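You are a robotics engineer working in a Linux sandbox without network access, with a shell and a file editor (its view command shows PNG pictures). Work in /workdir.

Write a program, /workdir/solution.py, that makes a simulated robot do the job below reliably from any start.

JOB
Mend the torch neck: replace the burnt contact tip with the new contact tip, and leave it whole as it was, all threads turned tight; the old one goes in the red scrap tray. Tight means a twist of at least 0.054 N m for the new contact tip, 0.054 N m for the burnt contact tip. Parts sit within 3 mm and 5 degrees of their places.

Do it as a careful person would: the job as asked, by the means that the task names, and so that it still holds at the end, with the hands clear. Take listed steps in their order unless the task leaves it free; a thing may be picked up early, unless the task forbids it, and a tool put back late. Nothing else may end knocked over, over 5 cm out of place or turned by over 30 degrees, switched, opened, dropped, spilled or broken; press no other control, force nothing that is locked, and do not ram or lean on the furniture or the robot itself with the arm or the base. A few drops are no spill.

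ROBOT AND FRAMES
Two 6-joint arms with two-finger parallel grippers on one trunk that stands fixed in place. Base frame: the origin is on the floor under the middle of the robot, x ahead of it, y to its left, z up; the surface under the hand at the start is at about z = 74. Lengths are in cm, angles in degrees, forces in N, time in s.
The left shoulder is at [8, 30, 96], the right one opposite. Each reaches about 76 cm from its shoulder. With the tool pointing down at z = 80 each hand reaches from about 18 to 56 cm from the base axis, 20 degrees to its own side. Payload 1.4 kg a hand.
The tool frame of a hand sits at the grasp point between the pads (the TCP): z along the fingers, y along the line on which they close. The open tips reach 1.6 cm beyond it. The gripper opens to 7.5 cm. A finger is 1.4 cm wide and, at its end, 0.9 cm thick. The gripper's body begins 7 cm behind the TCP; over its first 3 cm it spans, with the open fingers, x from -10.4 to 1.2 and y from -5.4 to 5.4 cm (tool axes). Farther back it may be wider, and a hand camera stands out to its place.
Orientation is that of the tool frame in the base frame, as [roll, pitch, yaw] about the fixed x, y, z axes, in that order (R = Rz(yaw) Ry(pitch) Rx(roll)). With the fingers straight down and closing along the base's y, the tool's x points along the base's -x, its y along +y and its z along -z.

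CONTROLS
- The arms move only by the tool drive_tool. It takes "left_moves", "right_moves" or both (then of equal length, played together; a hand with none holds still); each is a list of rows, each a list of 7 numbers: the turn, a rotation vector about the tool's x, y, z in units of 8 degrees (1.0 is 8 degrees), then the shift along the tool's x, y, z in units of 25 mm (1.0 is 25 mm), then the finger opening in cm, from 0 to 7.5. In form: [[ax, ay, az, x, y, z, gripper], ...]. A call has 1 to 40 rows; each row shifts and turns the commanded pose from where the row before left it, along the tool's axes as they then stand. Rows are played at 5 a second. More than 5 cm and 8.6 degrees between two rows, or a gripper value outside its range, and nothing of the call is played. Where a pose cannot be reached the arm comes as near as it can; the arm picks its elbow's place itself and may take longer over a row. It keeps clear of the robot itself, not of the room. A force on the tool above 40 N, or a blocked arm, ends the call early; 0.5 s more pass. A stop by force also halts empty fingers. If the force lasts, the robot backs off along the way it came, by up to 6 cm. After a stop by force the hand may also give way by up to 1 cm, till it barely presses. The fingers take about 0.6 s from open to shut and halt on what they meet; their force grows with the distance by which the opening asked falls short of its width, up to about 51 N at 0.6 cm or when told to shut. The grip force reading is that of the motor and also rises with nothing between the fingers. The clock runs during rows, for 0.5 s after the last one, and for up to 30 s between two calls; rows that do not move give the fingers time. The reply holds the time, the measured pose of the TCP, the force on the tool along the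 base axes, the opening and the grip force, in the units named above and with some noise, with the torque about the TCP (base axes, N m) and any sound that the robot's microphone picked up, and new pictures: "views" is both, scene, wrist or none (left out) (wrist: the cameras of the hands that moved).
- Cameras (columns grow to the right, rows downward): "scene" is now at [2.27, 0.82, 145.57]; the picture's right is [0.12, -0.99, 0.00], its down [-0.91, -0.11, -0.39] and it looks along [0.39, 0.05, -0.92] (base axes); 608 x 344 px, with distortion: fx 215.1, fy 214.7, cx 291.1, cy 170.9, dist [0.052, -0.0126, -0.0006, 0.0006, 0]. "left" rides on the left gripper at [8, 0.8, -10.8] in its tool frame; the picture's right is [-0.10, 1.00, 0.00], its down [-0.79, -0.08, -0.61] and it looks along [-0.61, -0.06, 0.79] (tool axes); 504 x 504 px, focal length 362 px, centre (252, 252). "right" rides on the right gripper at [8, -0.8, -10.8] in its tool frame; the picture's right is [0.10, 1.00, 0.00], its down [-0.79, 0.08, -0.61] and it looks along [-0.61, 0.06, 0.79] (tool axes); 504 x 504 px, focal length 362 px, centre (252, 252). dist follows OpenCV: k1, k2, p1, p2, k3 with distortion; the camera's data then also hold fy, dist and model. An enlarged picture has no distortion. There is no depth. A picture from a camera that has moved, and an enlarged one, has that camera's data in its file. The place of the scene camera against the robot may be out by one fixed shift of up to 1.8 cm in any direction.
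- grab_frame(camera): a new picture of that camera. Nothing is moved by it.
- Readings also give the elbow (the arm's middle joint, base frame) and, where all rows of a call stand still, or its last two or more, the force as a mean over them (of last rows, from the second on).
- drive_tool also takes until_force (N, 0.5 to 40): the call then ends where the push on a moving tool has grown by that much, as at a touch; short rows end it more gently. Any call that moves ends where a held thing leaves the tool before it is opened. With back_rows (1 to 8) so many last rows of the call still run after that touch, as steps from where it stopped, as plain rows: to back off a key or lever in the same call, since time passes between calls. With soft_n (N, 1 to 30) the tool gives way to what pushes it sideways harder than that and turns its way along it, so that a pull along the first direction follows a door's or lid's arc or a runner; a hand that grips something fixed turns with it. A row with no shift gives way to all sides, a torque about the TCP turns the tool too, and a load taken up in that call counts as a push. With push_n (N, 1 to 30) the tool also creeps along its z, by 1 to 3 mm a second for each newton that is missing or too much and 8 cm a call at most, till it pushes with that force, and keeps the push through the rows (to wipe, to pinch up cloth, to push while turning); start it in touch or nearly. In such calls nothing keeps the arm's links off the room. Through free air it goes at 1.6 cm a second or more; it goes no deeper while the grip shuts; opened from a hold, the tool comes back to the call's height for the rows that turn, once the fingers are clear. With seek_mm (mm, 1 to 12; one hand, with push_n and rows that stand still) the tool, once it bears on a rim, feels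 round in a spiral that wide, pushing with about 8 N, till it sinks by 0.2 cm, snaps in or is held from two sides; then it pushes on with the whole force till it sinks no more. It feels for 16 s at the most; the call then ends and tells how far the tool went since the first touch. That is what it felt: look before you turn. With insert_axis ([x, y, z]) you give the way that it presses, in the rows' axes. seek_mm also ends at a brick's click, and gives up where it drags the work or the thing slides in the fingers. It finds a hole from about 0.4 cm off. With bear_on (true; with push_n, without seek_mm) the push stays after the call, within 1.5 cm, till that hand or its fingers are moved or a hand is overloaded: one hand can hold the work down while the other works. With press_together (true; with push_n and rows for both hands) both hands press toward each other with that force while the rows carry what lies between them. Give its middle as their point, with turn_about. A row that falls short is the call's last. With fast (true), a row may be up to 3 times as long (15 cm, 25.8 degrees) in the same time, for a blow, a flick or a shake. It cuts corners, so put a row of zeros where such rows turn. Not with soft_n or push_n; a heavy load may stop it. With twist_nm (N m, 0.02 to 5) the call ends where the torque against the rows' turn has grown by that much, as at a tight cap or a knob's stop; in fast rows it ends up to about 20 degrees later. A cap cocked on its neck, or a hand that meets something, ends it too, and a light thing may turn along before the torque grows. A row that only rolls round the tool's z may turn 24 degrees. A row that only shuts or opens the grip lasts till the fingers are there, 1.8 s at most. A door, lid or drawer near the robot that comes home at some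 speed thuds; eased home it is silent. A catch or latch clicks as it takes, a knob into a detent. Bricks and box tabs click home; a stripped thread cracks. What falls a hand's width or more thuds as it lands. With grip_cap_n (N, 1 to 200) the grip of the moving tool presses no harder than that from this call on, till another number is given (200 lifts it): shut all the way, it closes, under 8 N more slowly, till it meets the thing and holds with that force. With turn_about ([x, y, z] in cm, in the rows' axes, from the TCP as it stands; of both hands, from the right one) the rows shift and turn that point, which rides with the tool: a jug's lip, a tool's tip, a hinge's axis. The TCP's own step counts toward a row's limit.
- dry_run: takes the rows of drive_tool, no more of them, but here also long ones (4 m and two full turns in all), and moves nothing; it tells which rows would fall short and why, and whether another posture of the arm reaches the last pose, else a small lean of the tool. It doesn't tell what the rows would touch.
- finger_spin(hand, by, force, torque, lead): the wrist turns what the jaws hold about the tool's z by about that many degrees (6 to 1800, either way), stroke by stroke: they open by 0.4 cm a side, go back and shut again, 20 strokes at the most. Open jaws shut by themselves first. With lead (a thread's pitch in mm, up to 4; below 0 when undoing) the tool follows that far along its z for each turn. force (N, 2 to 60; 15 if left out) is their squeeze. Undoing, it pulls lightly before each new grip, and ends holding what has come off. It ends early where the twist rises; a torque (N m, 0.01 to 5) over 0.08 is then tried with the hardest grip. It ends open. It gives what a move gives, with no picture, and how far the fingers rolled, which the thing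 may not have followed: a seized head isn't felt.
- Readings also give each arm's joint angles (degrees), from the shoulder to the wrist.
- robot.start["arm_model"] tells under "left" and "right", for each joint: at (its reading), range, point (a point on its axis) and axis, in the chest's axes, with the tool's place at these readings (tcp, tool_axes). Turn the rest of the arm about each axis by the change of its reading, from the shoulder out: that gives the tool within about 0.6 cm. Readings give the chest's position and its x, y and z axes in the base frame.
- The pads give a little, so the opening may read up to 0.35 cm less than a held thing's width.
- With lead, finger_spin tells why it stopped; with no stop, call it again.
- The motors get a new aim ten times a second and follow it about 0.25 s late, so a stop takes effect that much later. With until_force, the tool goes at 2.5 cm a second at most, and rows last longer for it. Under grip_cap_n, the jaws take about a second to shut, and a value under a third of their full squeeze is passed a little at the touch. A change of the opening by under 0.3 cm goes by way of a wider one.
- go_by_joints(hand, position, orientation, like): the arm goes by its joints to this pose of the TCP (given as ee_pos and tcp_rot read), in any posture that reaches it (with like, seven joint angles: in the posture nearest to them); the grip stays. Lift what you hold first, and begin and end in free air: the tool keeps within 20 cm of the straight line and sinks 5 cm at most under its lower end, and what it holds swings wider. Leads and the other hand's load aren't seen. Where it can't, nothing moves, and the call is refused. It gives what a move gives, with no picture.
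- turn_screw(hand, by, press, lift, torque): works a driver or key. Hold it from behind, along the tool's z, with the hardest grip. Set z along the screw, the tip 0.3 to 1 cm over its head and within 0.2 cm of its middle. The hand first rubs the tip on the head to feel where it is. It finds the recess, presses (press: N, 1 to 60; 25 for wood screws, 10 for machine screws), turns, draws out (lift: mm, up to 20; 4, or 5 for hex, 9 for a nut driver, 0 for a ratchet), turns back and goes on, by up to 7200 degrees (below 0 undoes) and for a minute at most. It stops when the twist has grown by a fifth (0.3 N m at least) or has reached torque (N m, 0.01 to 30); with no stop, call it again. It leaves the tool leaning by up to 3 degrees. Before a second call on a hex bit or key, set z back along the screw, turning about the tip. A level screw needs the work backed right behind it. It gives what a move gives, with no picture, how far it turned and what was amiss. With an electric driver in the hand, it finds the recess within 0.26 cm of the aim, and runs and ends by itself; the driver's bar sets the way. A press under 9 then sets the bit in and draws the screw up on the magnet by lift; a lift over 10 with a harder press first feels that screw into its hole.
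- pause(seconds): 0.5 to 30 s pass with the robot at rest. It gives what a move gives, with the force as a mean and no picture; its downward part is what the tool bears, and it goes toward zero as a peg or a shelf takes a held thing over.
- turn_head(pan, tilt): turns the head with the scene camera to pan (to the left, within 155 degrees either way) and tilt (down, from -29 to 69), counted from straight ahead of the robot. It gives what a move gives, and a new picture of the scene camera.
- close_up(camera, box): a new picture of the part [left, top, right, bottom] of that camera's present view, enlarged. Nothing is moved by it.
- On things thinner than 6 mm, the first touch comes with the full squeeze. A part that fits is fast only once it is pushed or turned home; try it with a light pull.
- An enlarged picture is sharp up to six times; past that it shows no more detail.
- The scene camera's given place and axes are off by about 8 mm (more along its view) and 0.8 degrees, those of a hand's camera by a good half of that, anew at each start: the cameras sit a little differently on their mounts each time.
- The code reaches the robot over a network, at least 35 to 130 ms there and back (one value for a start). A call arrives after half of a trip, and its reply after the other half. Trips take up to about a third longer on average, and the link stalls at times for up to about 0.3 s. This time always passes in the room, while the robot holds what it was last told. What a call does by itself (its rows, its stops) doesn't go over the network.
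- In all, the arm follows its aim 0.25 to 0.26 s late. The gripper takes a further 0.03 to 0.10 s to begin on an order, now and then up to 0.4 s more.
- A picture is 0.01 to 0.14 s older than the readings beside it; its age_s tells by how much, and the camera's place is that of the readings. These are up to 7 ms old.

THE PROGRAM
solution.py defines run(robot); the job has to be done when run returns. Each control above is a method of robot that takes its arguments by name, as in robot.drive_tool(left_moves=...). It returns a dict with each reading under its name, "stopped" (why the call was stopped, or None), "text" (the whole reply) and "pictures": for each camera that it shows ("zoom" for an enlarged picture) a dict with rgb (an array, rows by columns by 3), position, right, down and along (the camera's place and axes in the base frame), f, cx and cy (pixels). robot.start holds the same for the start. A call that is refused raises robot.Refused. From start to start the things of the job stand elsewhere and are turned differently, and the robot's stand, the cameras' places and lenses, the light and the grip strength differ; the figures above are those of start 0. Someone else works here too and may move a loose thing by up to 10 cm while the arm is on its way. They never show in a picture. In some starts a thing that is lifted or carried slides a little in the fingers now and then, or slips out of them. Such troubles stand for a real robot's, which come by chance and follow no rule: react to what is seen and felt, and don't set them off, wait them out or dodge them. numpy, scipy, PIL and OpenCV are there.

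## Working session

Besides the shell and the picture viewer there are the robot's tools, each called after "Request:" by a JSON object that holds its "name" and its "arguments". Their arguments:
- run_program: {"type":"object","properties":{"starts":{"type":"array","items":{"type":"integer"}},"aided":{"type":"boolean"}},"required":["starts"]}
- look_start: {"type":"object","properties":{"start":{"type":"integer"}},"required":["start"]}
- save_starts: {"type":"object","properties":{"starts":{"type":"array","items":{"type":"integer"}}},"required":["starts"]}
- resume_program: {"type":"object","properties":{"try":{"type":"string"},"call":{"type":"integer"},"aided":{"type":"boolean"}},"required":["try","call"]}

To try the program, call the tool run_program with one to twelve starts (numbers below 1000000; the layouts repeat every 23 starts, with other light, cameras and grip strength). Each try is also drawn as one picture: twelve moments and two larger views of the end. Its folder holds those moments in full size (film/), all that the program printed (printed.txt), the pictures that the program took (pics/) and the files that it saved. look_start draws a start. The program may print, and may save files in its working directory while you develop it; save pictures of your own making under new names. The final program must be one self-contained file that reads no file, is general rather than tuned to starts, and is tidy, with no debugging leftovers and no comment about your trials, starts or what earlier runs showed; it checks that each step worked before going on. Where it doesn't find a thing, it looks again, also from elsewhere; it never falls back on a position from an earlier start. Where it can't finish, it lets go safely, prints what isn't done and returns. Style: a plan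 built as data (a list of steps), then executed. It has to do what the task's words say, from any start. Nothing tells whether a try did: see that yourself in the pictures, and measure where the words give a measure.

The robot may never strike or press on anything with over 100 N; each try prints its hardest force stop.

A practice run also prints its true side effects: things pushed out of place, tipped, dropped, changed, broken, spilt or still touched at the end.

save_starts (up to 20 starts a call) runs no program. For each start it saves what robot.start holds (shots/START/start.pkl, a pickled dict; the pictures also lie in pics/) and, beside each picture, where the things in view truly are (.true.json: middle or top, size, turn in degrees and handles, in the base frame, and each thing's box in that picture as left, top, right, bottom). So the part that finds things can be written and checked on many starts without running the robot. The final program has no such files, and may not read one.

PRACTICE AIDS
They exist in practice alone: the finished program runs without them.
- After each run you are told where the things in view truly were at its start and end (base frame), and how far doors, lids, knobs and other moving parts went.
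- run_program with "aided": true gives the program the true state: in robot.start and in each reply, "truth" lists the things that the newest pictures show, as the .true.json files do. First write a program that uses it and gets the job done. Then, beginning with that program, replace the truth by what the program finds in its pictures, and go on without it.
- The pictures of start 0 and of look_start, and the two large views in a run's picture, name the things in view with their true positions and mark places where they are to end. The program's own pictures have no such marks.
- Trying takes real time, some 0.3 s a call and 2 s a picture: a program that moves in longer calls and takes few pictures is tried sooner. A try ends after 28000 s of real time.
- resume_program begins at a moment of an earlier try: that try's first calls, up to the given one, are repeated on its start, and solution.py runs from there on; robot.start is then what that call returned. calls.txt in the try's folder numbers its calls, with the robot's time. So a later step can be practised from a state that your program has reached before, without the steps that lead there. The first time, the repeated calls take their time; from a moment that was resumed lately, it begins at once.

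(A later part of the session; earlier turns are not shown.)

```bash
cd /workdir && cat src/f_job.py
```

```text
# ---------------------------------------------------------------- the job

STROKE = 120            # degrees by which one stroke turns a tip
MOST_STROKES = 30
SCREW_GRIP = 4.4        # the height at which the fingers turn a tip
STROKE_RISE = 0.04      # how far a tip travels in one stroke
CLUTCH_GRIP = 40        # N: the pads slip on a tip well above the twist that is asked, and spare the thread
TIGHT_TWIST = 0.054     # N m
SNAP_PUSH = 18.5        # N: a hand that can push this hard gets the nozzle home
MOST_LEAN = 3.2         # a nozzle that leans more than this is fitted anew
PECKS = (0, 0, -0.12, 0.12, -0.24, 0.24, 0, -0.36, 0.36, -0.18, 0.18, 0)    # shifts along the camera's ray, for a search
ATTEMPTS = 10


class Job:
    """The steps of the job, and what has been done of it."""

    def __init__(self, robot):
        self.robot, self.bench = robot, Bench()
        self.hands = [Hand(robot, side, self.bench) for side in ("left", "right")]
        self.hand = self.box = self.picture = self.dark_at_first = None
        self.cramped = None    # a part that can't be seen or gripped where it is
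        self.misses = []       # the tool poses from which a cramped part could not be slid away
        self.serving = {}      # which holds are known to serve at the neck, with the bench as it is now
        self.offers = 0        # how often the held part has been brought to the neck
        self.refits = 0        # how often the nozzle has been pulled off again
        self.pans = itertools.cycle([0, 25, -25])
        self.thread = 0        # degrees that it took to undo the burnt tip
        self.scrapped = self.tight = self.closed = False

    # -- looking over the bench

    def overview(self):
        """A picture of the bench from the head, with both hands out of its way."""
        for hand in self.hands:
            hand.rest()
        picture = self.robot.close_up(camera="scene", box=self.box)["pictures"]["zoom"]
        self.picture = dict(picture, camera=camera_pose(picture), cast=colour_cast(picture["rgb"]))
        note("overview", picture=self.picture)
        return self.picture

    def look_round(self):
        bench = self.bench
        view = self.robot.turn_head(pan=next(self.pans), tilt=58)["pictures"]["scene"]
        corners = [(x, y, TABLE) for x in (18, 76) for y in (-42, 42)]
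        corners = np.clip(pixel(view, apply(np.linalg.inv(camera_pose(view)), corners)), 0, view["rgb"].shape[1::-1])
        self.box = np.r_[corners.min(0), corners.max(0)].astype(int).tolist()
        picture = self.overview()
        if not bench.find_neck(picture):
            raise Trouble("the torch neck is not to be seen")
        if not bench.find_tray(picture):
            raise Trouble("the scrap tray is not to be seen")
        self.dark_at_first = cv2.dilate(sooty(picture), np.ones((3, 3), np.uint8))
        bench.nozzle.place, bench.burnt.place = Sighting(bench.neck, UP), Sighting(bench.neck + SEAT_HEIGHT * UP, UP)
        self.survey(picture)
        others = [bench.tray[:3, 3]] + ([bench.new.middle()] if bench.new.place else [])
        self.hand = min(self.hands, key=lambda hand: max(hand.reach(bench.neck) + 12, *map(hand.reach, others)))

    def survey(self, picture=None):
        """Bring what is known of the loose things up to date."""
        bench, picture = self.bench, picture or self.overview()
        bench.find_leaflet(picture)
        bench.find_tray(picture)
        self.serving = {}
        for part in bench.parts:
            if bench.on_neck(part) or (part is bench.burnt and self.scrapped) or (self.hand and self.hand.part is part):
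                continue
            colour = part.colour(picture) * (1 - self.dark_at_first if part is bench.burnt else 1)
            part.likely = [guesses[0] for guesses in bench.candidates(part, picture, colour)[:3]]
            if part.likely and part.likely[0].quality > 0.65:
                part.place = part.likely[0]
            note("survey", name=part.name, likely=[(p.origin, p.axis, round(p.quality, 2)) for p in part.likely])

    def search(self, part):
        """Look for a part with the hand camera: wherever the head sees something like it, then all round the neck
        and behind the tray."""
        hand, neck = self.hand, self.bench.neck
        across = heading(hand.bearing(neck) + 90)
        points = [place.at(part.shape.middle) for place in dict.fromkeys(part.likely + [part.place]) if place is not None]
        looks = [(point, 0) for point in points] + list(itertools.product(points[:1], (-75, 75)))
        looks += [(neck + aside * across, offset) for offset, aside in
                  ((-70, 0), (70, 0), (0, 0), (0, 15), (0, -15), (-70, -14), (70, 14))]
        behind_tray = self.bench.tray[:3, 3] + 6 * unit(self.bench.tray[:3, 3] * (1 - UP)) + 3 * UP
        looks += [(behind_tray, offset) for offset in (-90, -45, 45, 90)]
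        best = None
        for point, offset in looks:
            yaw = hand.bearing(point) + offset
            if not any(hand.look_from(point + rise * UP - 9 * heading(yaw), yaw, 0) for rise in (9, 14, 19)):
                continue
            found = hand.examine(part, neck, 40)
            if found is not None and (best is None or found.quality > best.quality):
                best = found
                if best.quality > CLEAR_VIEW:
                    break
        part.place = best
        if best is None:
            self.cramped = part
            raise Trouble("the %s is not to be seen" % part.name)

    def look_at_neck(self):
        """See whether a part that has been lost sits on the neck."""
        bench, hand = self.bench, self.hand
        lost = [part for part in bench.parts if part.place is None and part is not hand.part]
        lost = [part for part in lost if not (part is bench.burnt and self.scrapped)]
        if not lost or hand.part is not None or not hand.calibrated:
            return
        yaw = hand.bearing(bench.neck)
        if not hand.look_from(bench.neck + 11 * UP - 4 * heading(yaw), yaw, 15):
            return
        hand.fingers(7.5)
        for part in lost:
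            place = Sighting(bench.neck + UP * (0 if part is bench.nozzle else SEAT_HEIGHT), UP)
            found = hand.sight(part.shape, part.colour, place, 1.2, 4)
            if found is not None and np.linalg.norm(found.origin - place.origin) < 1.2:
                part.place = place

    # -- fetching and putting down

    def use(self, hand):
        if hand is not self.hand:
            self.hand.rest()
            self.hand = hand
        if not hand.calibrated:
            hand.calibrate()

    def yaws_at_neck(self, hand, part, hold):
        """The span of yaws in which the hand can fit a part that it holds so, or None. A tip needs room for a stroke;
        the nozzle goes back turned as it was, unless that is far off the arm's bearing."""
        if lean_of(hold) < -30:    # the part would hide the holder from the camera
            return None
        neck, opening = self.bench.neck, 2 * part.shape.radius
        if part is self.bench.nozzle:
            aside = wrapped(hand.gripped_at - part.turned - hand.bearing(upright(hold, neck, 0)[:3, 3]))
            heights, span, aside = (0, 8), 0, aside if abs(aside) < 50 else 0
        else:
            heights, span, aside = (SEAT_HEIGHT + 0.4, 6), STROKE, 0
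        yaws = hand.widest_turn(lambda yaw: [upright(hold, neck + h * UP, yaw) for h in heights], span, opening, aside)
        return yaws if yaws and yaws[1] - yaws[0] >= span / 3 else None

    def serves(self, hand, part, tool):
        """Whether the hand could take a part, gripped in this pose, to where it has to go."""
        hold = part.place.moved(np.linalg.inv(tool))
        if part is self.bench.burnt:
            reaches = [other.reach(self.bench.tray[:3, 3]) for other in self.hands]
            return hand.reach(self.bench.tray[:3, 3]) <= max(50, min(reaches))
        if self.bench.on_neck(part):
            return not self.tight or (hand.calibrated and hand.hardest_push(hold.origin, hand.solve(tool)) > 1.15 * SNAP_PUSH)
        key = hand, part, round(lean_of(hold) / 3)
        if key not in self.serving:
            self.serving[key] = self.yaws_at_neck(hand, part, hold) is not None
        return self.serving[key]

    def grips(self, part, skip):
        """The grips (hand, yaw, lean) within reach that touch only the parts in `skip`, the best first,
        each with whether it serves."""
        grips = [(cost + (hand is not self.hand) * (1 if hand.calibrated else 2.5), hand, yaw, lean)
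                 for hand in self.hands for cost, yaw, lean in hand.grips(part, skip)]
        for _, hand, yaw, lean in sorted(grips, key=lambda grip: grip[0]):
            tool = grip_pose(part, yaw, lean)
            if all(hand.solve(t, margin=4) is not None for t in (tool, backed(tool, HOVER), hand.lifted(part, tool))):
                yield (hand, yaw, lean), self.serves(hand, part, tool)

    def choose_grip(self, part):
        """The hand, yaw and lean with which a part is best picked up, or None. If need be, a finger may brush a loose tip."""
        for skip in ([part], [part, self.bench.burnt, self.bench.new]):
            fallback = None
            for grip, serves in self.grips(part, skip):
                if serves:
                    note("grip", name=part.name, hand=grip[0].side, yaw=round(wrapped(grip[1] - grip[0].bearing(part.middle()))), lean=grip[2])
                    return grip
                fallback = fallback or grip
            if fallback is not None:
                note("grip", name=part.name, fallback=fallback[0].side, yaw=round(wrapped(fallback[1] - fallback[0].bearing(part.middle()))), lean=fallback[2])
                return fallback
        return None

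    def handy(self, part, place):
        """Whether there would be a grip that serves if the held part came to rest at a place, or a little askew of it."""
        def works(degrees):
            part.place = place.moved(swung(np.eye(4), place.at(part.shape.middle), UP * math.radians(degrees)))
            found = any(serves for _, serves in self.grips(part, [part]))
            part.place = None
            return found
        return works(0) if place.standing() else works(-10) and works(10)

    def hover_at(self, part):
        """Bring open fingers before a part, following it if it is not where it was. Returns the grip that is meant."""
        bench, seen = self.bench, self.bench.on_neck(part)
        for _ in range(5):
            if not seen:
                self.survey()
                if part.place is None or part.doubted or self.choose_grip(part) is None:
                    self.search(part)
            if part is bench.burnt and bench.in_tray(part.middle()):
                raise Trouble("the burnt tip is in the scrap tray already")
            part.doubted, guess, grip = True, part.place, self.choose_grip(part)
            if not bench.on_neck(part) and (grip is None or len(part.tried) > 2):
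                self.cramped = part
            if grip is None or self.cramped is part:
                raise Trouble("there is no way to grip the %s where it is" % part.name)
            hand, yaw, lean = grip
            self.use(hand)
            part.tried.append(grip)
            hand.fingers(2 * part.shape.radius + 2.2, grip_cap_n=200)
            hand.go(backed(grip_pose(part, yaw, lean), HOVER))
            if bench.on_neck(part):
                part.place = hand.sight(part.shape, part.colour, guess, 2.5, 3)
                if part.place is None:
                    raise Trouble("the %s is not to be seen on the neck" % part.name)
            else:
                part.place = hand.examine(part, part.middle(), 12)
            seen = part.place is not None
            if seen and np.linalg.norm(part.place.origin - guess.origin) < 1.5 and angle(part.place.axis, guess.axis) < 15:
                return grip
            note("ELSEWHERE", name=part.name, guess=guess.origin, found=part.place and part.place.origin)
            part.tried.pop()
        raise Trouble("the %s is not where it seems to be" % part.name)

    def fetch(self, part):
        """Have a part in the fingers, wherever it is now."""
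        if self.hand.part is part:
            return
        if self.hand.part is not None:
            self.put_down()
        hand, yaw, lean = self.hover_at(part)
        hand.close_in(part, yaw, lean)
        tool = hand.tool()
        target = hand.lifted(part, tool)
        if self.bench.on_neck(part) and not hand.pull(4.8, 1.2):
            raise Trouble("the %s does not come off" % part.name)
        part.place = None
        hand.slide(shifted(tool, UP * max(2.0, (hand.tool() - tool)[2, 3] + 0.5)), 0.5)
        hand.slide(target, 0.6)
        hand.feel()
        part.doubted, part.tried = False, []

    def outlets(self, part):
        """The ways (cost, shift) by which a part would come farther into the open, the best first."""
        bench, place, middle = self.bench, part.place, part.middle()
        bare, outlets = bench.bare(self.picture), []
        edge = brink(bare)
        for far, off in itertools.product((4, 7, 10, 13), range(0, 360, 20)):
            shift = far * heading(yaw_of(place.axis) + off)
            point, gaps = middle + shift, bench.distances(np.linspace(middle, middle + shift, 11), [part])
            if (np.diff(np.minimum(gaps, part.shape.length / 2 + 1)) > -0.1).all():
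                part.place = place.moved(shifted(np.eye(4), shift))
                free = min(bare[tuple(cell_of(point))] + 2, gaps[-1] + 1, 0.7 * np.linalg.norm((point - bench.neck)[:2]), 7)
                free += 2 * any(self.grips(part, [part]))
                stretch = max(abs(self.hand.reach(point) - 37) - 7, 0)
                outlets.append((0.1 * far + 0.2 * stretch + 0.2 * edge[tuple(cell_of(point))] - free, shift))
        part.place = place
        return sorted(outlets, key=lambda outlet: outlet[0])

    def choose_drag(self, part):
        """The hand, tool pose, opening and shift with which a part is best slid into the open, or None.
        Where there is no room to pinch a lying part, it may be pushed, best lengthwise."""
        def ways(stands, shifts):
            descents = [(price + (hand is not self.hand) + 3 * sum(np.abs(tool - t).max() < 0.3 for t in self.misses),
                         hand, tool, opening) for hand in self.hands for price, tool, opening in hand.descents(part, stands)]
            for _, hand, tool, opening in sorted(descents, key=lambda descent: descent[0]):
                if all(hand.solve(shifted(tool, rise * UP)) is not None for rise in (0, HOVER)):
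                    yield from ((hand, tool, opening, shift) for shift in shifts if hand.can_slide(part, tool, opening, shift))
        outlets, sides = self.outlets(part), collections.defaultdict(list)
        for _, shift in sorted(outlets, key=lambda outlet: outlet[0] - 2 * abs(unit(outlet[1]) @ part.place.axis)):
< truncated lines 267-446 >
...`depth` below it. Returns the tool's pose before that."""
        hand, foot = self.hand, self.hand.hold.origin
        way, step = hand.shoulder_way(foot)
        over = hand.tool(hand.trace([upright(hand.hold, aim, yaw)])[0] + 0.6 * step)
        hand.settle(over, foot, (0.06, 0.06, 0.25, 1.2, 8), 8, way)
        over = hand.tool()
        hand.bob(foot, aim[2] - depth)
        hand.feel()
        return over

    def feel_in(self, yaw, depth, sunk, aside):
        """Peck at the holder's top till the held part's foot goes `sunk` deeper than it does on the rim; a first
        peck `aside` gauges that rim. Returns the point at which the foot went in."""
        hand = self.hand
        mouth = self.line_up(yaw, 0.8)
        aim, rests = mouth + aside * heading(yaw + 90), []
        for shift in PECKS:
            over = self.peck(aim, yaw, depth)
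            level = apply(hand.tool(), hand.hold.origin)[2]
            rim = np.median([apply(tool, hand.hold.origin)[2] for tool in rests] or [mouth[2] - 0.25])
            note("peck", aim=aim - mouth, foot=apply(hand.tool(), hand.hold.origin) - mouth, rim=round(rim - mouth[2], 2), force=hand.force)
            if level < rim - sunk and (rests or not aside):
                return aim
            rests.append(hand.tool())
            hand.check_hold()
            # A picture tells little along the camera's ray; that the foot rests on the rim makes up for it.
            foot = apply(hand.tool(), hand.hold.origin)
            off, along = foot - self.mouth(), unit(foot - hand.camera()[:3, 3])
            note("off", seen=off, along=along)
            if off[2] < -sunk - 0.08 and np.linalg.norm(off[:2]) < 0.2:    # a part that slides in the fingers spoils the gauge
                return aim
            off -= along * off[2] * along[2] / (along[2] ** 2 + 0.07)
            start = apply(over, hand.hold.origin)
            aim = start + hand.shoulder_way(hand.hold.origin)[0] * (mouth - start)[2]
            aim[:2] += shift * unit(along[:2]) - off[:2]
            hand.bob(hand.hold.origin, foot[2] + 0.75)
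        raise Trouble("the %s does not go over the holder's top" % hand.part.name)

    def bring_to_neck(self, part, height):
        """Fetch a part and hold it over the neck. Returns the span of yaws that is open to the hand."""
        self.offers = self.offers + 1 if self.hand.part is part else 1
        self.fetch(part)
        hand = self.hand
        yaws = self.yaws_at_neck(hand, part, hand.hold) if hand.check_hold() and self.offers <= 3 else None
        if yaws is None:
            self.put_down()
            raise Trouble("the %s has to be gripped anew" % part.name)
        hand.go(upright(hand.hold, self.bench.neck + height * UP, yaws[1]))
        hand.anchor()
        return yaws

    # -- the steps

    def calibrate(self):
        self.hand.calibrate()

    def take_nozzle_off(self):
        self.fetch(self.bench.nozzle)
        self.hand.check_hold()
        self.put_down()

    def make_room(self):
        """Drag the cramped part into the open; failing that, move the nozzle, which may hide or block it."""
        part, nozzle = self.cramped, self.bench.nozzle
        self.cramped, part.tried = None, []
        if part.place is not None and self.drag(part):
            return
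        if part is not nozzle and nozzle.place is not None and not self.bench.on_neck(nozzle):
            before = nozzle.middle()
            if part.place is None or np.linalg.norm(part.middle() - before) < 12:
                self.fetch(nozzle)
                self.hand.check_hold()
                self.put_down([before] + ([] if part.place is None else [part.middle()]))

    def unscrew(self):
        hand, burnt = self.hand, self.bench.burnt
        start, degrees = self.reach_for_tip(1)
        for _ in range(MOST_STROKES):
            self.stroke(burnt, start, degrees, 200)
            self.thread += degrees
            tool = hand.tool()
            if hand.comes_free():
                hold = Sighting(self.bench.neck + (MOUTH_HEIGHT - 0.3) * UP, UP).moved(np.linalg.inv(tool))
                hand.part, hand.hold, burnt.place = burnt, hold, None
                hand.slide(shifted(tool, 3.5 * UP), 0.5)
                return hand.feel()
            self.stroke_back(start, degrees)
        raise Trouble("the burnt tip does not come loose")

    def scrap(self):
        bench, burnt = self.bench, self.bench.burnt
        if self.hand.part is not burnt:
            self.scrapped = burnt.place is not None and bench.in_tray(burnt.middle())
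            if self.scrapped:
                return
            self.fetch(burnt)
        hand = self.hand
        for _ in range(2):
            tray, target = bench.tray, self.way_into_tray()
            if np.abs(hand.miss(shifted(target, HOVER * UP), HELD, (1.2, 1.2, 1.2, 5, 10))[0]).max() > 1:
                hand.go(shifted(target, HOVER * UP))
                self.look_at_tray()
        hand.anchor()
        for height in (4, 0):
            if np.linalg.norm((bench.tray - tray)[:3, 3]) > 1.5:
                raise Trouble("the scrap tray has moved")
            hand.slide(shifted(target, height * UP), 0.6)
            self.look_at_tray()
        if not bench.in_tray(apply(hand.tool(), hand.hold.at(burnt.shape.middle)), margin=1.5):
            raise Trouble("the scrap tray has moved")
        hand.let_go(HOVER)
        picture = hand.snap()
        note("hand", arm=hand, picture=picture)
        bench.find_tray(picture)
        self.scrapped = any(bench.in_tray(guesses[0].at(burnt.shape.middle)) for guesses in bench.candidates(burnt, picture))
        if not self.scrapped:
            self.survey()
            self.scrapped = burnt.place is None or bench.in_tray(burnt.middle())

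    def way_into_tray(self):
        """The tool pose in which the held part is let go, as near the middle of the tray's floor as can be."""
        hand = self.hand
        for across, height, along in itertools.product((0, -1.3, 1.3), (0.3, 1.5), (0, -2.5, 2.5)):
            point = apply(self.bench.tray, [along, across, TRAY_FLOOR + height])
            way = next(hand.ways_down(point, [15, -8, 0, 8, 22, 30, 38, 45, 52], HOVER), None)
            if way is not None:
                note("tray_way", along=along, height=height, yaw=round(way[0] - hand.bearing(point)), lean=way[1])
                return hand.laid(point, *way)
        self.put_down()
        raise Trouble("the scrap tray is out of the %s hand's reach" % hand.side)

    def look_at_tray(self):
        self.hand.feel()
        if not self.bench.find_tray(self.hand.snap()):
            picture = self.robot.close_up(camera="scene", box=self.box)["pictures"]["zoom"]
            if not self.bench.find_tray(dict(picture, camera=camera_pose(picture), cast=self.picture["cast"])):
                raise Trouble("the scrap tray is not to be seen")

    def start_tip(self):
        new = self.bench.new
        low, high = self.bring_to_neck(new, 5.5)
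        hand = self.hand
        for _ in range(3):
            self.feel_in(high, depth=0.7, sunk=0.14, aside=0.45)
            hand.anchor()
            hand.follow(hand.arc(shifted(hand.tool(), -0.35 * UP), self.bench.neck, low - high, -STROKE_RISE))
            note("turned", foot=apply(hand.tool(), hand.hold.origin) - self.bench.neck, force=hand.force)
            hand.feel()
            if not hand.comes_free():
                break
            hand.slide(shifted(hand.tool(), 1.5 * UP), 0.4)
            hand.feel()
            hand.go(upright(hand.hold, self.bench.neck + 5 * UP, high))
        else:
            raise Trouble("the new tip does not take the thread")
        new.place = Sighting(self.bench.neck + SEAT_HEIGHT * UP, UP)
        hand.let_go(4)
        if math.isinf(self.seating(new, MOUTH_HEIGHT - 0.4)[0]):
            new.place = None
            raise Trouble("the new tip did not stay in the holder")

    def tighten(self):
        """Turn till the tip sits on its shoulder and the pads slip on it against more than the twist that is asked."""
        hand, new = self.hand, self.bench.new
        start, degrees = self.reach_for_tip(-1)
        twists = []
        for count in range(1, MOST_STROKES):
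            twists.append(self.stroke(new, start, degrees, CLUTCH_GRIP))
            self.stroke_back(start, degrees)
            if count * abs(degrees) > self.thread and count > 2 and min(twists[-2:]) > TIGHT_TWIST + 0.04:
                if self.seating(new, SEAT_HEIGHT)[0] < SEAT_HEIGHT + 0.2:
                    self.tight = True
                    return hand.let_go()
        raise Trouble("the new tip does not come tight")

    def set_nozzle(self):
        """Set the nozzle over the holder. A hand whose posture is too soft to push it home lets go."""
        nozzle = self.bench.nozzle
        yaw = self.bring_to_neck(nozzle, 8)[1]
        hand = self.hand
        hand.slide(upright(hand.hold, self.line_up(yaw, 4.1) + 0.9 * UP, yaw), 0.4)
        foot = self.feel_in(yaw, depth=1.4, sunk=0.5, aside=0) + (LOOSE_HEIGHT - MOUTH_HEIGHT) * UP
        nozzle.place = Sighting(foot, UP)
        note("push_power", most=hand.hardest_push(hand.hold.origin, hand.q), lean=lean_of(hand.hold))
        if hand.hardest_push(hand.hold.origin, hand.q) < SNAP_PUSH:
            self.leave_nozzle()

    def leave_nozzle(self):
        """Leave the nozzle loose on the neck, to be gripped anew."""
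        hand = self.hand
        hand.feel()
        hand.slide(upright(hand.hold, self.bench.nozzle.place.origin + 0.4 * UP, hand.yaw()), 0.25)
        hand.let_go(HOVER)

    def push_nozzle(self):
        """Push till the nozzle snaps on, try it with a light pull, and see that it sits home and upright."""
        bench, nozzle = self.bench, self.bench.nozzle
        if self.hand.part is not nozzle:
            hand, yaw, lean = self.hover_at(nozzle)
            hand.close_in(nozzle, yaw, lean)
            hand.check_hold()
        hand, home = self.hand, np.r_[nozzle.place.origin[:2], bench.neck[2]]
        target = upright(hand.hold, home, hand.yaw())
        aims = hand.led(hand.line(target, 0.25))
        pushes = [aims[-1] + force * hand.per_newton(hand.hold.origin, hand.q) for force in range(2, 33, 2)]
        aims += [aim for aim in pushes if np.linalg.norm((hand.tool(aim) - target)[:3, 3]) < LONGEST_LEAD]
        snapped = False
        for first in range(0, len(aims), 2):
            hand.send(aims[first:first + 2])
            note("push", foot=apply(hand.tool(), hand.hold.origin) - home, force=hand.force, tilt=np.degrees(hand.hold.moved(hand.tool()).axis[:2]))
            if snapped or hand.force[2] > 32:
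                break
            snapped = "snap" in hand.reply["text"] and (apply(hand.tool(), hand.hold.origin) - home)[2] < 0.6
        hand.anchor()
        if hand.comes_free():
            self.leave_nozzle()
            raise Trouble("the nozzle does not snap on")
        nozzle.place = Sighting(bench.neck, UP)
        hand.let_go(HOVER)
        height, lean = self.seating(nozzle, 0)
        if height > (0.25 if snapped else 0.12):
            raise Trouble("the nozzle is not home")
        if lean > MOST_LEAN and self.refits < 2:
            self.refits += 1
            self.fetch(nozzle)
            raise Trouble("the nozzle snapped on askew")
        self.closed = True

    def withdraw(self):
        for hand in self.hands:
            hand.rest()

    # -- after trouble

    def recover(self):
        """Get the hand clear, keeping only a part that is loose in it, and look at the bench anew."""
        hand = self.hand
        if hand is None:
            return
        hand.read(self.robot.pause(seconds=1.0))
        hand.anchor()
        part = hand.part
        if part is not None and hand.opening > 0.5:
            part.place = hand.hold.moved(hand.tool())
            if not self.bench.on_neck(part) or hand.comes_free():
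                by_neck = np.linalg.norm(part.place.origin - self.bench.neck - 4 * UP) < 5.5
                lift = max(0, (self.bench.neck[2] + 8 if by_neck else TABLE + 5) - part.place.origin[2])
                part.place = None
                return hand.slide(shifted(hand.tool(), lift * UP), 0.5)
        elif part is not None:
            part.place = hand.part = None
        if hand.grip < 1 or hand.clearance(hand.q) < 2:
            hand.let_go(4)
        self.look_at_neck()
        self.survey()


Step = collections.namedtuple("Step", "name act done")
PLAN = [
    Step("find the torch neck and the scrap tray", Job.look_round, lambda job: job.hand is not None),
    Step("calibrate the hand on the neck", Job.calibrate, lambda job: job.hand.calibrated),
    Step("take the nozzle off", Job.take_nozzle_off,
         lambda job: job.tight or not (job.bench.on_neck(job.bench.nozzle) or job.hand.part is job.bench.nozzle)),
    Step("make room to grip a cramped part", Job.make_room, lambda job: job.cramped is None),
    Step("unscrew the burnt tip", Job.unscrew, lambda job: not job.bench.on_neck(job.bench.burnt)),
    Step("put the burnt tip in the scrap tray", Job.scrap, lambda job: job.scrapped),
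    Step("start the new tip in its thread", Job.start_tip, lambda job: job.bench.on_neck(job.bench.new)),
    Step("screw the new tip tight", Job.tighten, lambda job: job.tight),
    Step("set the nozzle on the neck", Job.set_nozzle, lambda job: job.bench.on_neck(job.bench.nozzle)),
    Step("push the nozzle home", Job.push_nozzle, lambda job: job.closed),
    Step("draw the hands clear", Job.withdraw, lambda job: all(hand.resting() for hand in job.hands)),
]
# What is left to do when a step of the plan can't be finished.
RETREAT = [
    Step("put down what the hand holds", Job.put_down, lambda job: job.hand is None or job.hand.part is None),
    PLAN[-1],
]


def attempt(job, act):
    """Whether an action went through; whatever stops it, the hand must not be left where it is."""
    try:
        act(job)
    except Exception as trouble:
        print("Trouble:", trouble)
        note("TROUBLE", what=trouble if isinstance(trouble, Trouble) else "CRASH " + traceback.format_exc())
        return False
    return True


def carry_out(job, plan):
    """Keep taking the first step that is not done. Returns whether all of them got done."""
    tries = collections.Counter()
    while True:
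        step = next((step for step in plan if not step.done(job)), None)
        if step is None:
            return True
        tries[step] += 1
        if tries[step] > ATTEMPTS:
            return False
        note("STEP", name=step.name)
        if not attempt(job, step.act):
            attempt(job, Job.recover)


def run(robot):
    job = Job(robot)
    if carry_out(job, PLAN):
        print("Done: the new tip is tight, the nozzle is on, and the burnt tip is in the scrap tray.")
    else:
        carry_out(job, RETREAT)
        print("Not done:", "; ".join(step.name for step in PLAN if job.hand is None or not step.done(job)))
```

```bash
cd /workdir && sed -n 262,450p src/f_job.py
```

```text
            for _, hand, tool, opening in sorted(descents, key=lambda descent: descent[0]):
                if all(hand.solve(shifted(tool, rise * UP)) is not None for rise in (0, HOVER)):
                    yield from ((hand, tool, opening, shift) for shift in shifts if hand.can_slide(part, tool, opening, shift))
        outlets, sides = self.outlets(part), collections.defaultdict(list)
        for _, shift in sorted(outlets, key=lambda outlet: outlet[0] - 2 * abs(unit(outlet[1]) @ part.place.axis)):
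            sides[round(yaw_of(shift), 3)].append(shift)
        pushes = (way for shifts in sides.values() for way in ways(functools.partial(pokes, way=unit(shifts[0])), shifts))
        pinched = ways(pinches, [shift for _, shift in outlets[:15]])
        return next(itertools.chain(pinched, () if part.place.standing() else pushes), None)

    def drag(self, part):
        """Pinch or push a part and so slide it into the open; whether there was a way to."""
        self.search(part)
        way = self.choose_drag(part)
        if way is None:
            return False
        hand, tool, opening, shift = way
        note("drag", name=part.name, hand=hand.side, middle=part.middle(), shift=shift, opening=round(opening, 1), z=tool[:3, 2], y=tool[:3, 1], axis=part.place.axis)
        self.use(hand)
        hand.fingers(opening, grip_cap_n=15)
        hand.go(shifted(tool, HOVER * UP))
        self.misses.append(tool)
        found = hand.examine(part, part.middle(), 3)
        if found is not None and found.quality > CLEAR_VIEW and angle(found.axis, part.place.axis) < 15:
            note("drag_look", by=found.at(part.shape.middle) - part.middle())
            tool, part.place = shifted(tool, (found.at(part.shape.middle) - part.middle()) * (1 - UP)), found
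        hand.anchor()
        hand.slide(shifted(tool, 0.5 * UP), 0.5)
        hand.settle(tool, HELD, (0.25, 0.2, 0.12, 2.5, 4), 4)
        if opening:
            hand.fingers(0, 8)
            if hand.opening < 0.5:
                raise Trouble("the fingers did not close on the %s" % part.name)
        hand.slide(shifted(tool, shift + 0.15 * UP), 0.4)
        part.place = part.place.moved(shifted(np.eye(4), shift))
        hand.let_go()
        self.misses.pop()
        return True

    def lift_off_neck(self):
        """Lift a part that is held over the neck well clear of it: one that has slid in the fingers may still be round the tip."""
        hand, neck = self.hand, self.bench.neck
        off = apply(hand.tool(), hand.hold.origin) - neck
        if np.linalg.norm(off[:2]) < 2.5 and -2 < off[2] < CLEAR_HEIGHT - 0.5:
            hand.slide(hand.tool(hand.raised(hand.q, neck[2] + CLEAR_HEIGHT)), 0.5)
            note("lifted", before=off, after=apply(hand.tool(), hand.hold.origin) - neck)
            hand.feel()

    def put_down(self, avoid=()):
        """Stand or lay the held part on a bare piece of the bench, out of the way of what is still to be done
        and so that it can be gripped anew. A part that can't be stood up is best laid across the arm's bearing."""
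        bench, hand, part = self.bench, self.hand, self.hand.part
        self.lift_off_neck()
        lean, aside = lean_of(hand.hold), 0
        if not -29 < lean < 54:
            lean, aside = lean - math.copysign(90, lean), 80
        needed = [np.full(3, np.inf), *avoid]
        if bench.new.place is not None and not bench.on_neck(bench.new):
            grip = self.choose_grip(bench.new)
            tools = [backed(grip_pose(bench.new, *grip[1:]), back) for back in (0, HOVER)] if grip else []
            needed += [point for tool in tools for point in apply(tool, hand_points(3.4)) if point[2] < TABLE + 9]
        needed, bare = np.array(needed), bench.bare(self.picture)
        edge = brink(bare)

        def cost(point):
            away = np.linalg.norm((needed - point)[:, :2], axis=1).min()
            free = min(bare[tuple(cell_of(point))], bench.distances(point[None] + UP)[0], 6.5)
            stretch = max(abs(hand.reach(point) - 37) - 7, 0)
            carry = np.linalg.norm((point - bench.neck)[:2])
            return 0.3 * carry + 0.2 * stretch + 0.6 * edge[tuple(cell_of(point))] - free - min(away, 5)
        floor = bench.neck - NECK_HEIGHT * UP
        points = [floor + far * heading(yaw) for far in range(6, 23, 2) for yaw in range(0, 360, 12)]
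        points = [point for point in sorted(points, key=cost)[:60] if bare[tuple(cell_of(point))] > 3]
        ways = ((point, *way) for point in points for way in hand.ways_down(point, [lean], HOVER + 2, aside))
        first = next(ways, None)
        if first is None:
            raise Trouble("there is no room on the bench for the %s" % part.name)
        ways = itertools.islice(itertools.chain([first], ways), 150)
        point, yaw, lean = next((way for way in ways if self.handy(part, hand.hold.moved(hand.laid(*way)))), first)
        note("put_down", point=point, yaw=round(yaw - hand.bearing(point)), lean=round(lean), bare=round(bare[tuple(cell_of(point))], 1), first=point is first[0])
        hand.go(shifted(hand.laid(point, yaw, lean), 4 * UP))
        hand.feel()
        if part is not bench.burnt and hand.check_hold():
            lean += wrapped(4 * (lean_of(hand.hold) - lean)) / 4
        target = hand.laid(point, yaw, lean)
        hand.anchor()
        hand.slide(shifted(target, UP), 0.7)
        hand.slide(shifted(target, -0.7 * UP), 0.25)
        note("down", rest=(hand.tool() - target)[:3, 3], force=hand.force)
        hand.feel()
        part.place = hand.hold.moved(hand.tool())
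        hand.let_go()

    # -- turning a tip

    def reach_for_tip(self, way):
        """Bring the open fingers round the tip on the neck. Returns the pose at which a stroke begins, and its turn."""
        hand, neck = self.hand, self.bench.neck
        best = None
        for lean in (15, 22, 30, 38):
            yaws = hand.widest_turn(lambda yaw: [tool_pose(neck + h * UP, yaw, lean, HELD) for h in (SCREW_GRIP, 9)], STROKE, 3.0)
            if yaws and (best is None or yaws[1] - yaws[0] > best[2] - best[1] + 1):
                best = lean, *yaws
            if best and best[2] - best[1] > STROKE - 1:
                break
        if best is None or best[2] - best[1] < STROKE / 3:
            raise Trouble("the %s hand can't turn round the neck" % hand.side)
        lean, low, high = best
        start = tool_pose(neck + SCREW_GRIP * UP, low if way > 0 else high, lean, HELD)
        hand.fingers(3.2)
        hand.go(shifted(start, 4.5 * UP))
        hand.anchor()
        if hand.sight(HOLDER, brass, Sighting(neck, UP), 0.8, 2) is None:
            raise Trouble("the tip's holder is not to be seen")
        hand.slide(start, 0.6)
        note("strokes", lean=lean, low=low - hand.bearing(neck), high=high - hand.bearing(neck))
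        return start, way * (high - low)

    def stroke(self, part, start, degrees, grip):
        """Grip the tip on the neck and turn it once. Returns the twist that the hand feels at the end."""
        hand = self.hand
        if hand.settle(start, HELD, (0.15, 0.2, 0.2, 1.5, 6)) > 3:
            raise Trouble("the fingers can't be brought round the %s" % part.name)
        hand.fingers(0, 4 if grip > 100 else 7, grip_cap_n=grip)
        if hand.opening < 0.5:
            part.place = None
        hand.check_grip(part)
        start = shifted(start, UP * (apply(hand.tool(), HELD) - apply(start, HELD)))
        path = hand.arc(start, self.bench.neck, degrees, STROKE_RISE * degrees / STROKE)
        aims = hand.led(path)
        hand.send(aims + aims[-1:] * 2)
        twist = -math.copysign(1, degrees) * hand.moment[2]
        note("stroke", twist=twist, lag=(hand.q - hand.aim).round(1), force=hand.force, moment=hand.moment, at=apply(hand.tool(), HELD) - self.bench.neck, o=hand.opening)
        hand.send(path[-1:])
        return twist

    def stroke_back(self, start, degrees):
        hand, neck = self.hand, self.bench.neck
        hand.fingers(3.0, 3)
        hand.follow(hand.arc(swung(start, neck, UP * math.radians(degrees)), neck, -degrees))

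    def seating(self, part, expected):
        """How high the foot of a part on the neck is, measured against the neck itself, and how much the part leans.
        Both are infinite if it is not there."""
        hand, neck = self.hand, self.bench.neck
        found = hand.sight(part.shape, part.colour, Sighting(neck + expected * UP, UP), 0.8, 2)
        if found is None:
            return math.inf, math.inf
        eye, middle = hand.camera()[:3, 3], found.at(part.shape.middle)
        holder = None if part is self.bench.nozzle else hand.sight(HOLDER, brass, Sighting(neck, UP), 0.8, 2)
        base = neck + HOLDER.middle * UP if holder is None else holder.at(HOLDER.middle)
        far = np.linalg.norm((neck - eye)[:2])
        levels = [eye[2] + (p - eye)[2] * far / np.linalg.norm((p - eye)[:2]) for p in (middle, base)]
        height = levels[0] - part.shape.middle - levels[1] + HOLDER.middle
        note("height", name=part.name, height=height, plain=found.origin - neck, lean=np.degrees(found.axis[:2]))
        return (height, angle(found.axis, UP)) if np.linalg.norm((middle - base)[:2]) < 0.7 else (math.inf, math.inf)

    # -- fitting a part to the neck

    def mouth(self):
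        """Where the hand camera sees the middle of the holder's top; if that is out of view, a tip in it tells."""
        neck, marks = self.bench.neck, [(HOLDER, brass, 0)] + [(TIP, copper, SEAT_HEIGHT)] * self.tight
        for shape, colour, height in marks:
            found = self.hand.sight(shape, colour, Sighting(neck + height * UP, UP), 0.8, 1.5)
            if found is not None and np.linalg.norm(found.origin - neck - height * UP) < 1.2:
                return found.at(shape.middle) + (MOUTH_HEIGHT - height - shape.middle) * UP
        raise Trouble("the tip's holder is not to be seen")

    def line_up(self, yaw, height):
        """Hold the part upright with its foot at a height over the holder's top. Returns the middle of that top."""
        hand, tolerance = self.hand, (0.2, 0.2, 0.3, 2, 8)
        for _ in range(3):
            if not hand.check_hold():
                raise Trouble("the %s can't be made out in the fingers" % hand.part.name)
            mouth = self.mouth()
            target = upright(hand.hold, mouth + height * UP, yaw)
            miss = np.abs(hand.miss(target, hand.hold.origin, tolerance)[0]).max()
            if miss > 2.5:
                hand.slide(target, 0.4)
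            if hand.settle(target, hand.hold.origin, tolerance) < 1.3 and miss < 2.5:
                break
        return mouth

    def peck(self, aim, yaw, depth):
        """Lower the held part onto a point, aiming `depth` below it. Returns the tool's pose before that."""
        hand, foot = self.hand, self.hand.hold.origin
        way, step = hand.shoulder_way(foot)
        over = hand.tool(hand.trace([upright(hand.hold, aim, yaw)])[0] + 0.6 * step)
        hand.settle(over, foot, (0.06, 0.06, 0.25, 1.2, 8), 8, way)
```

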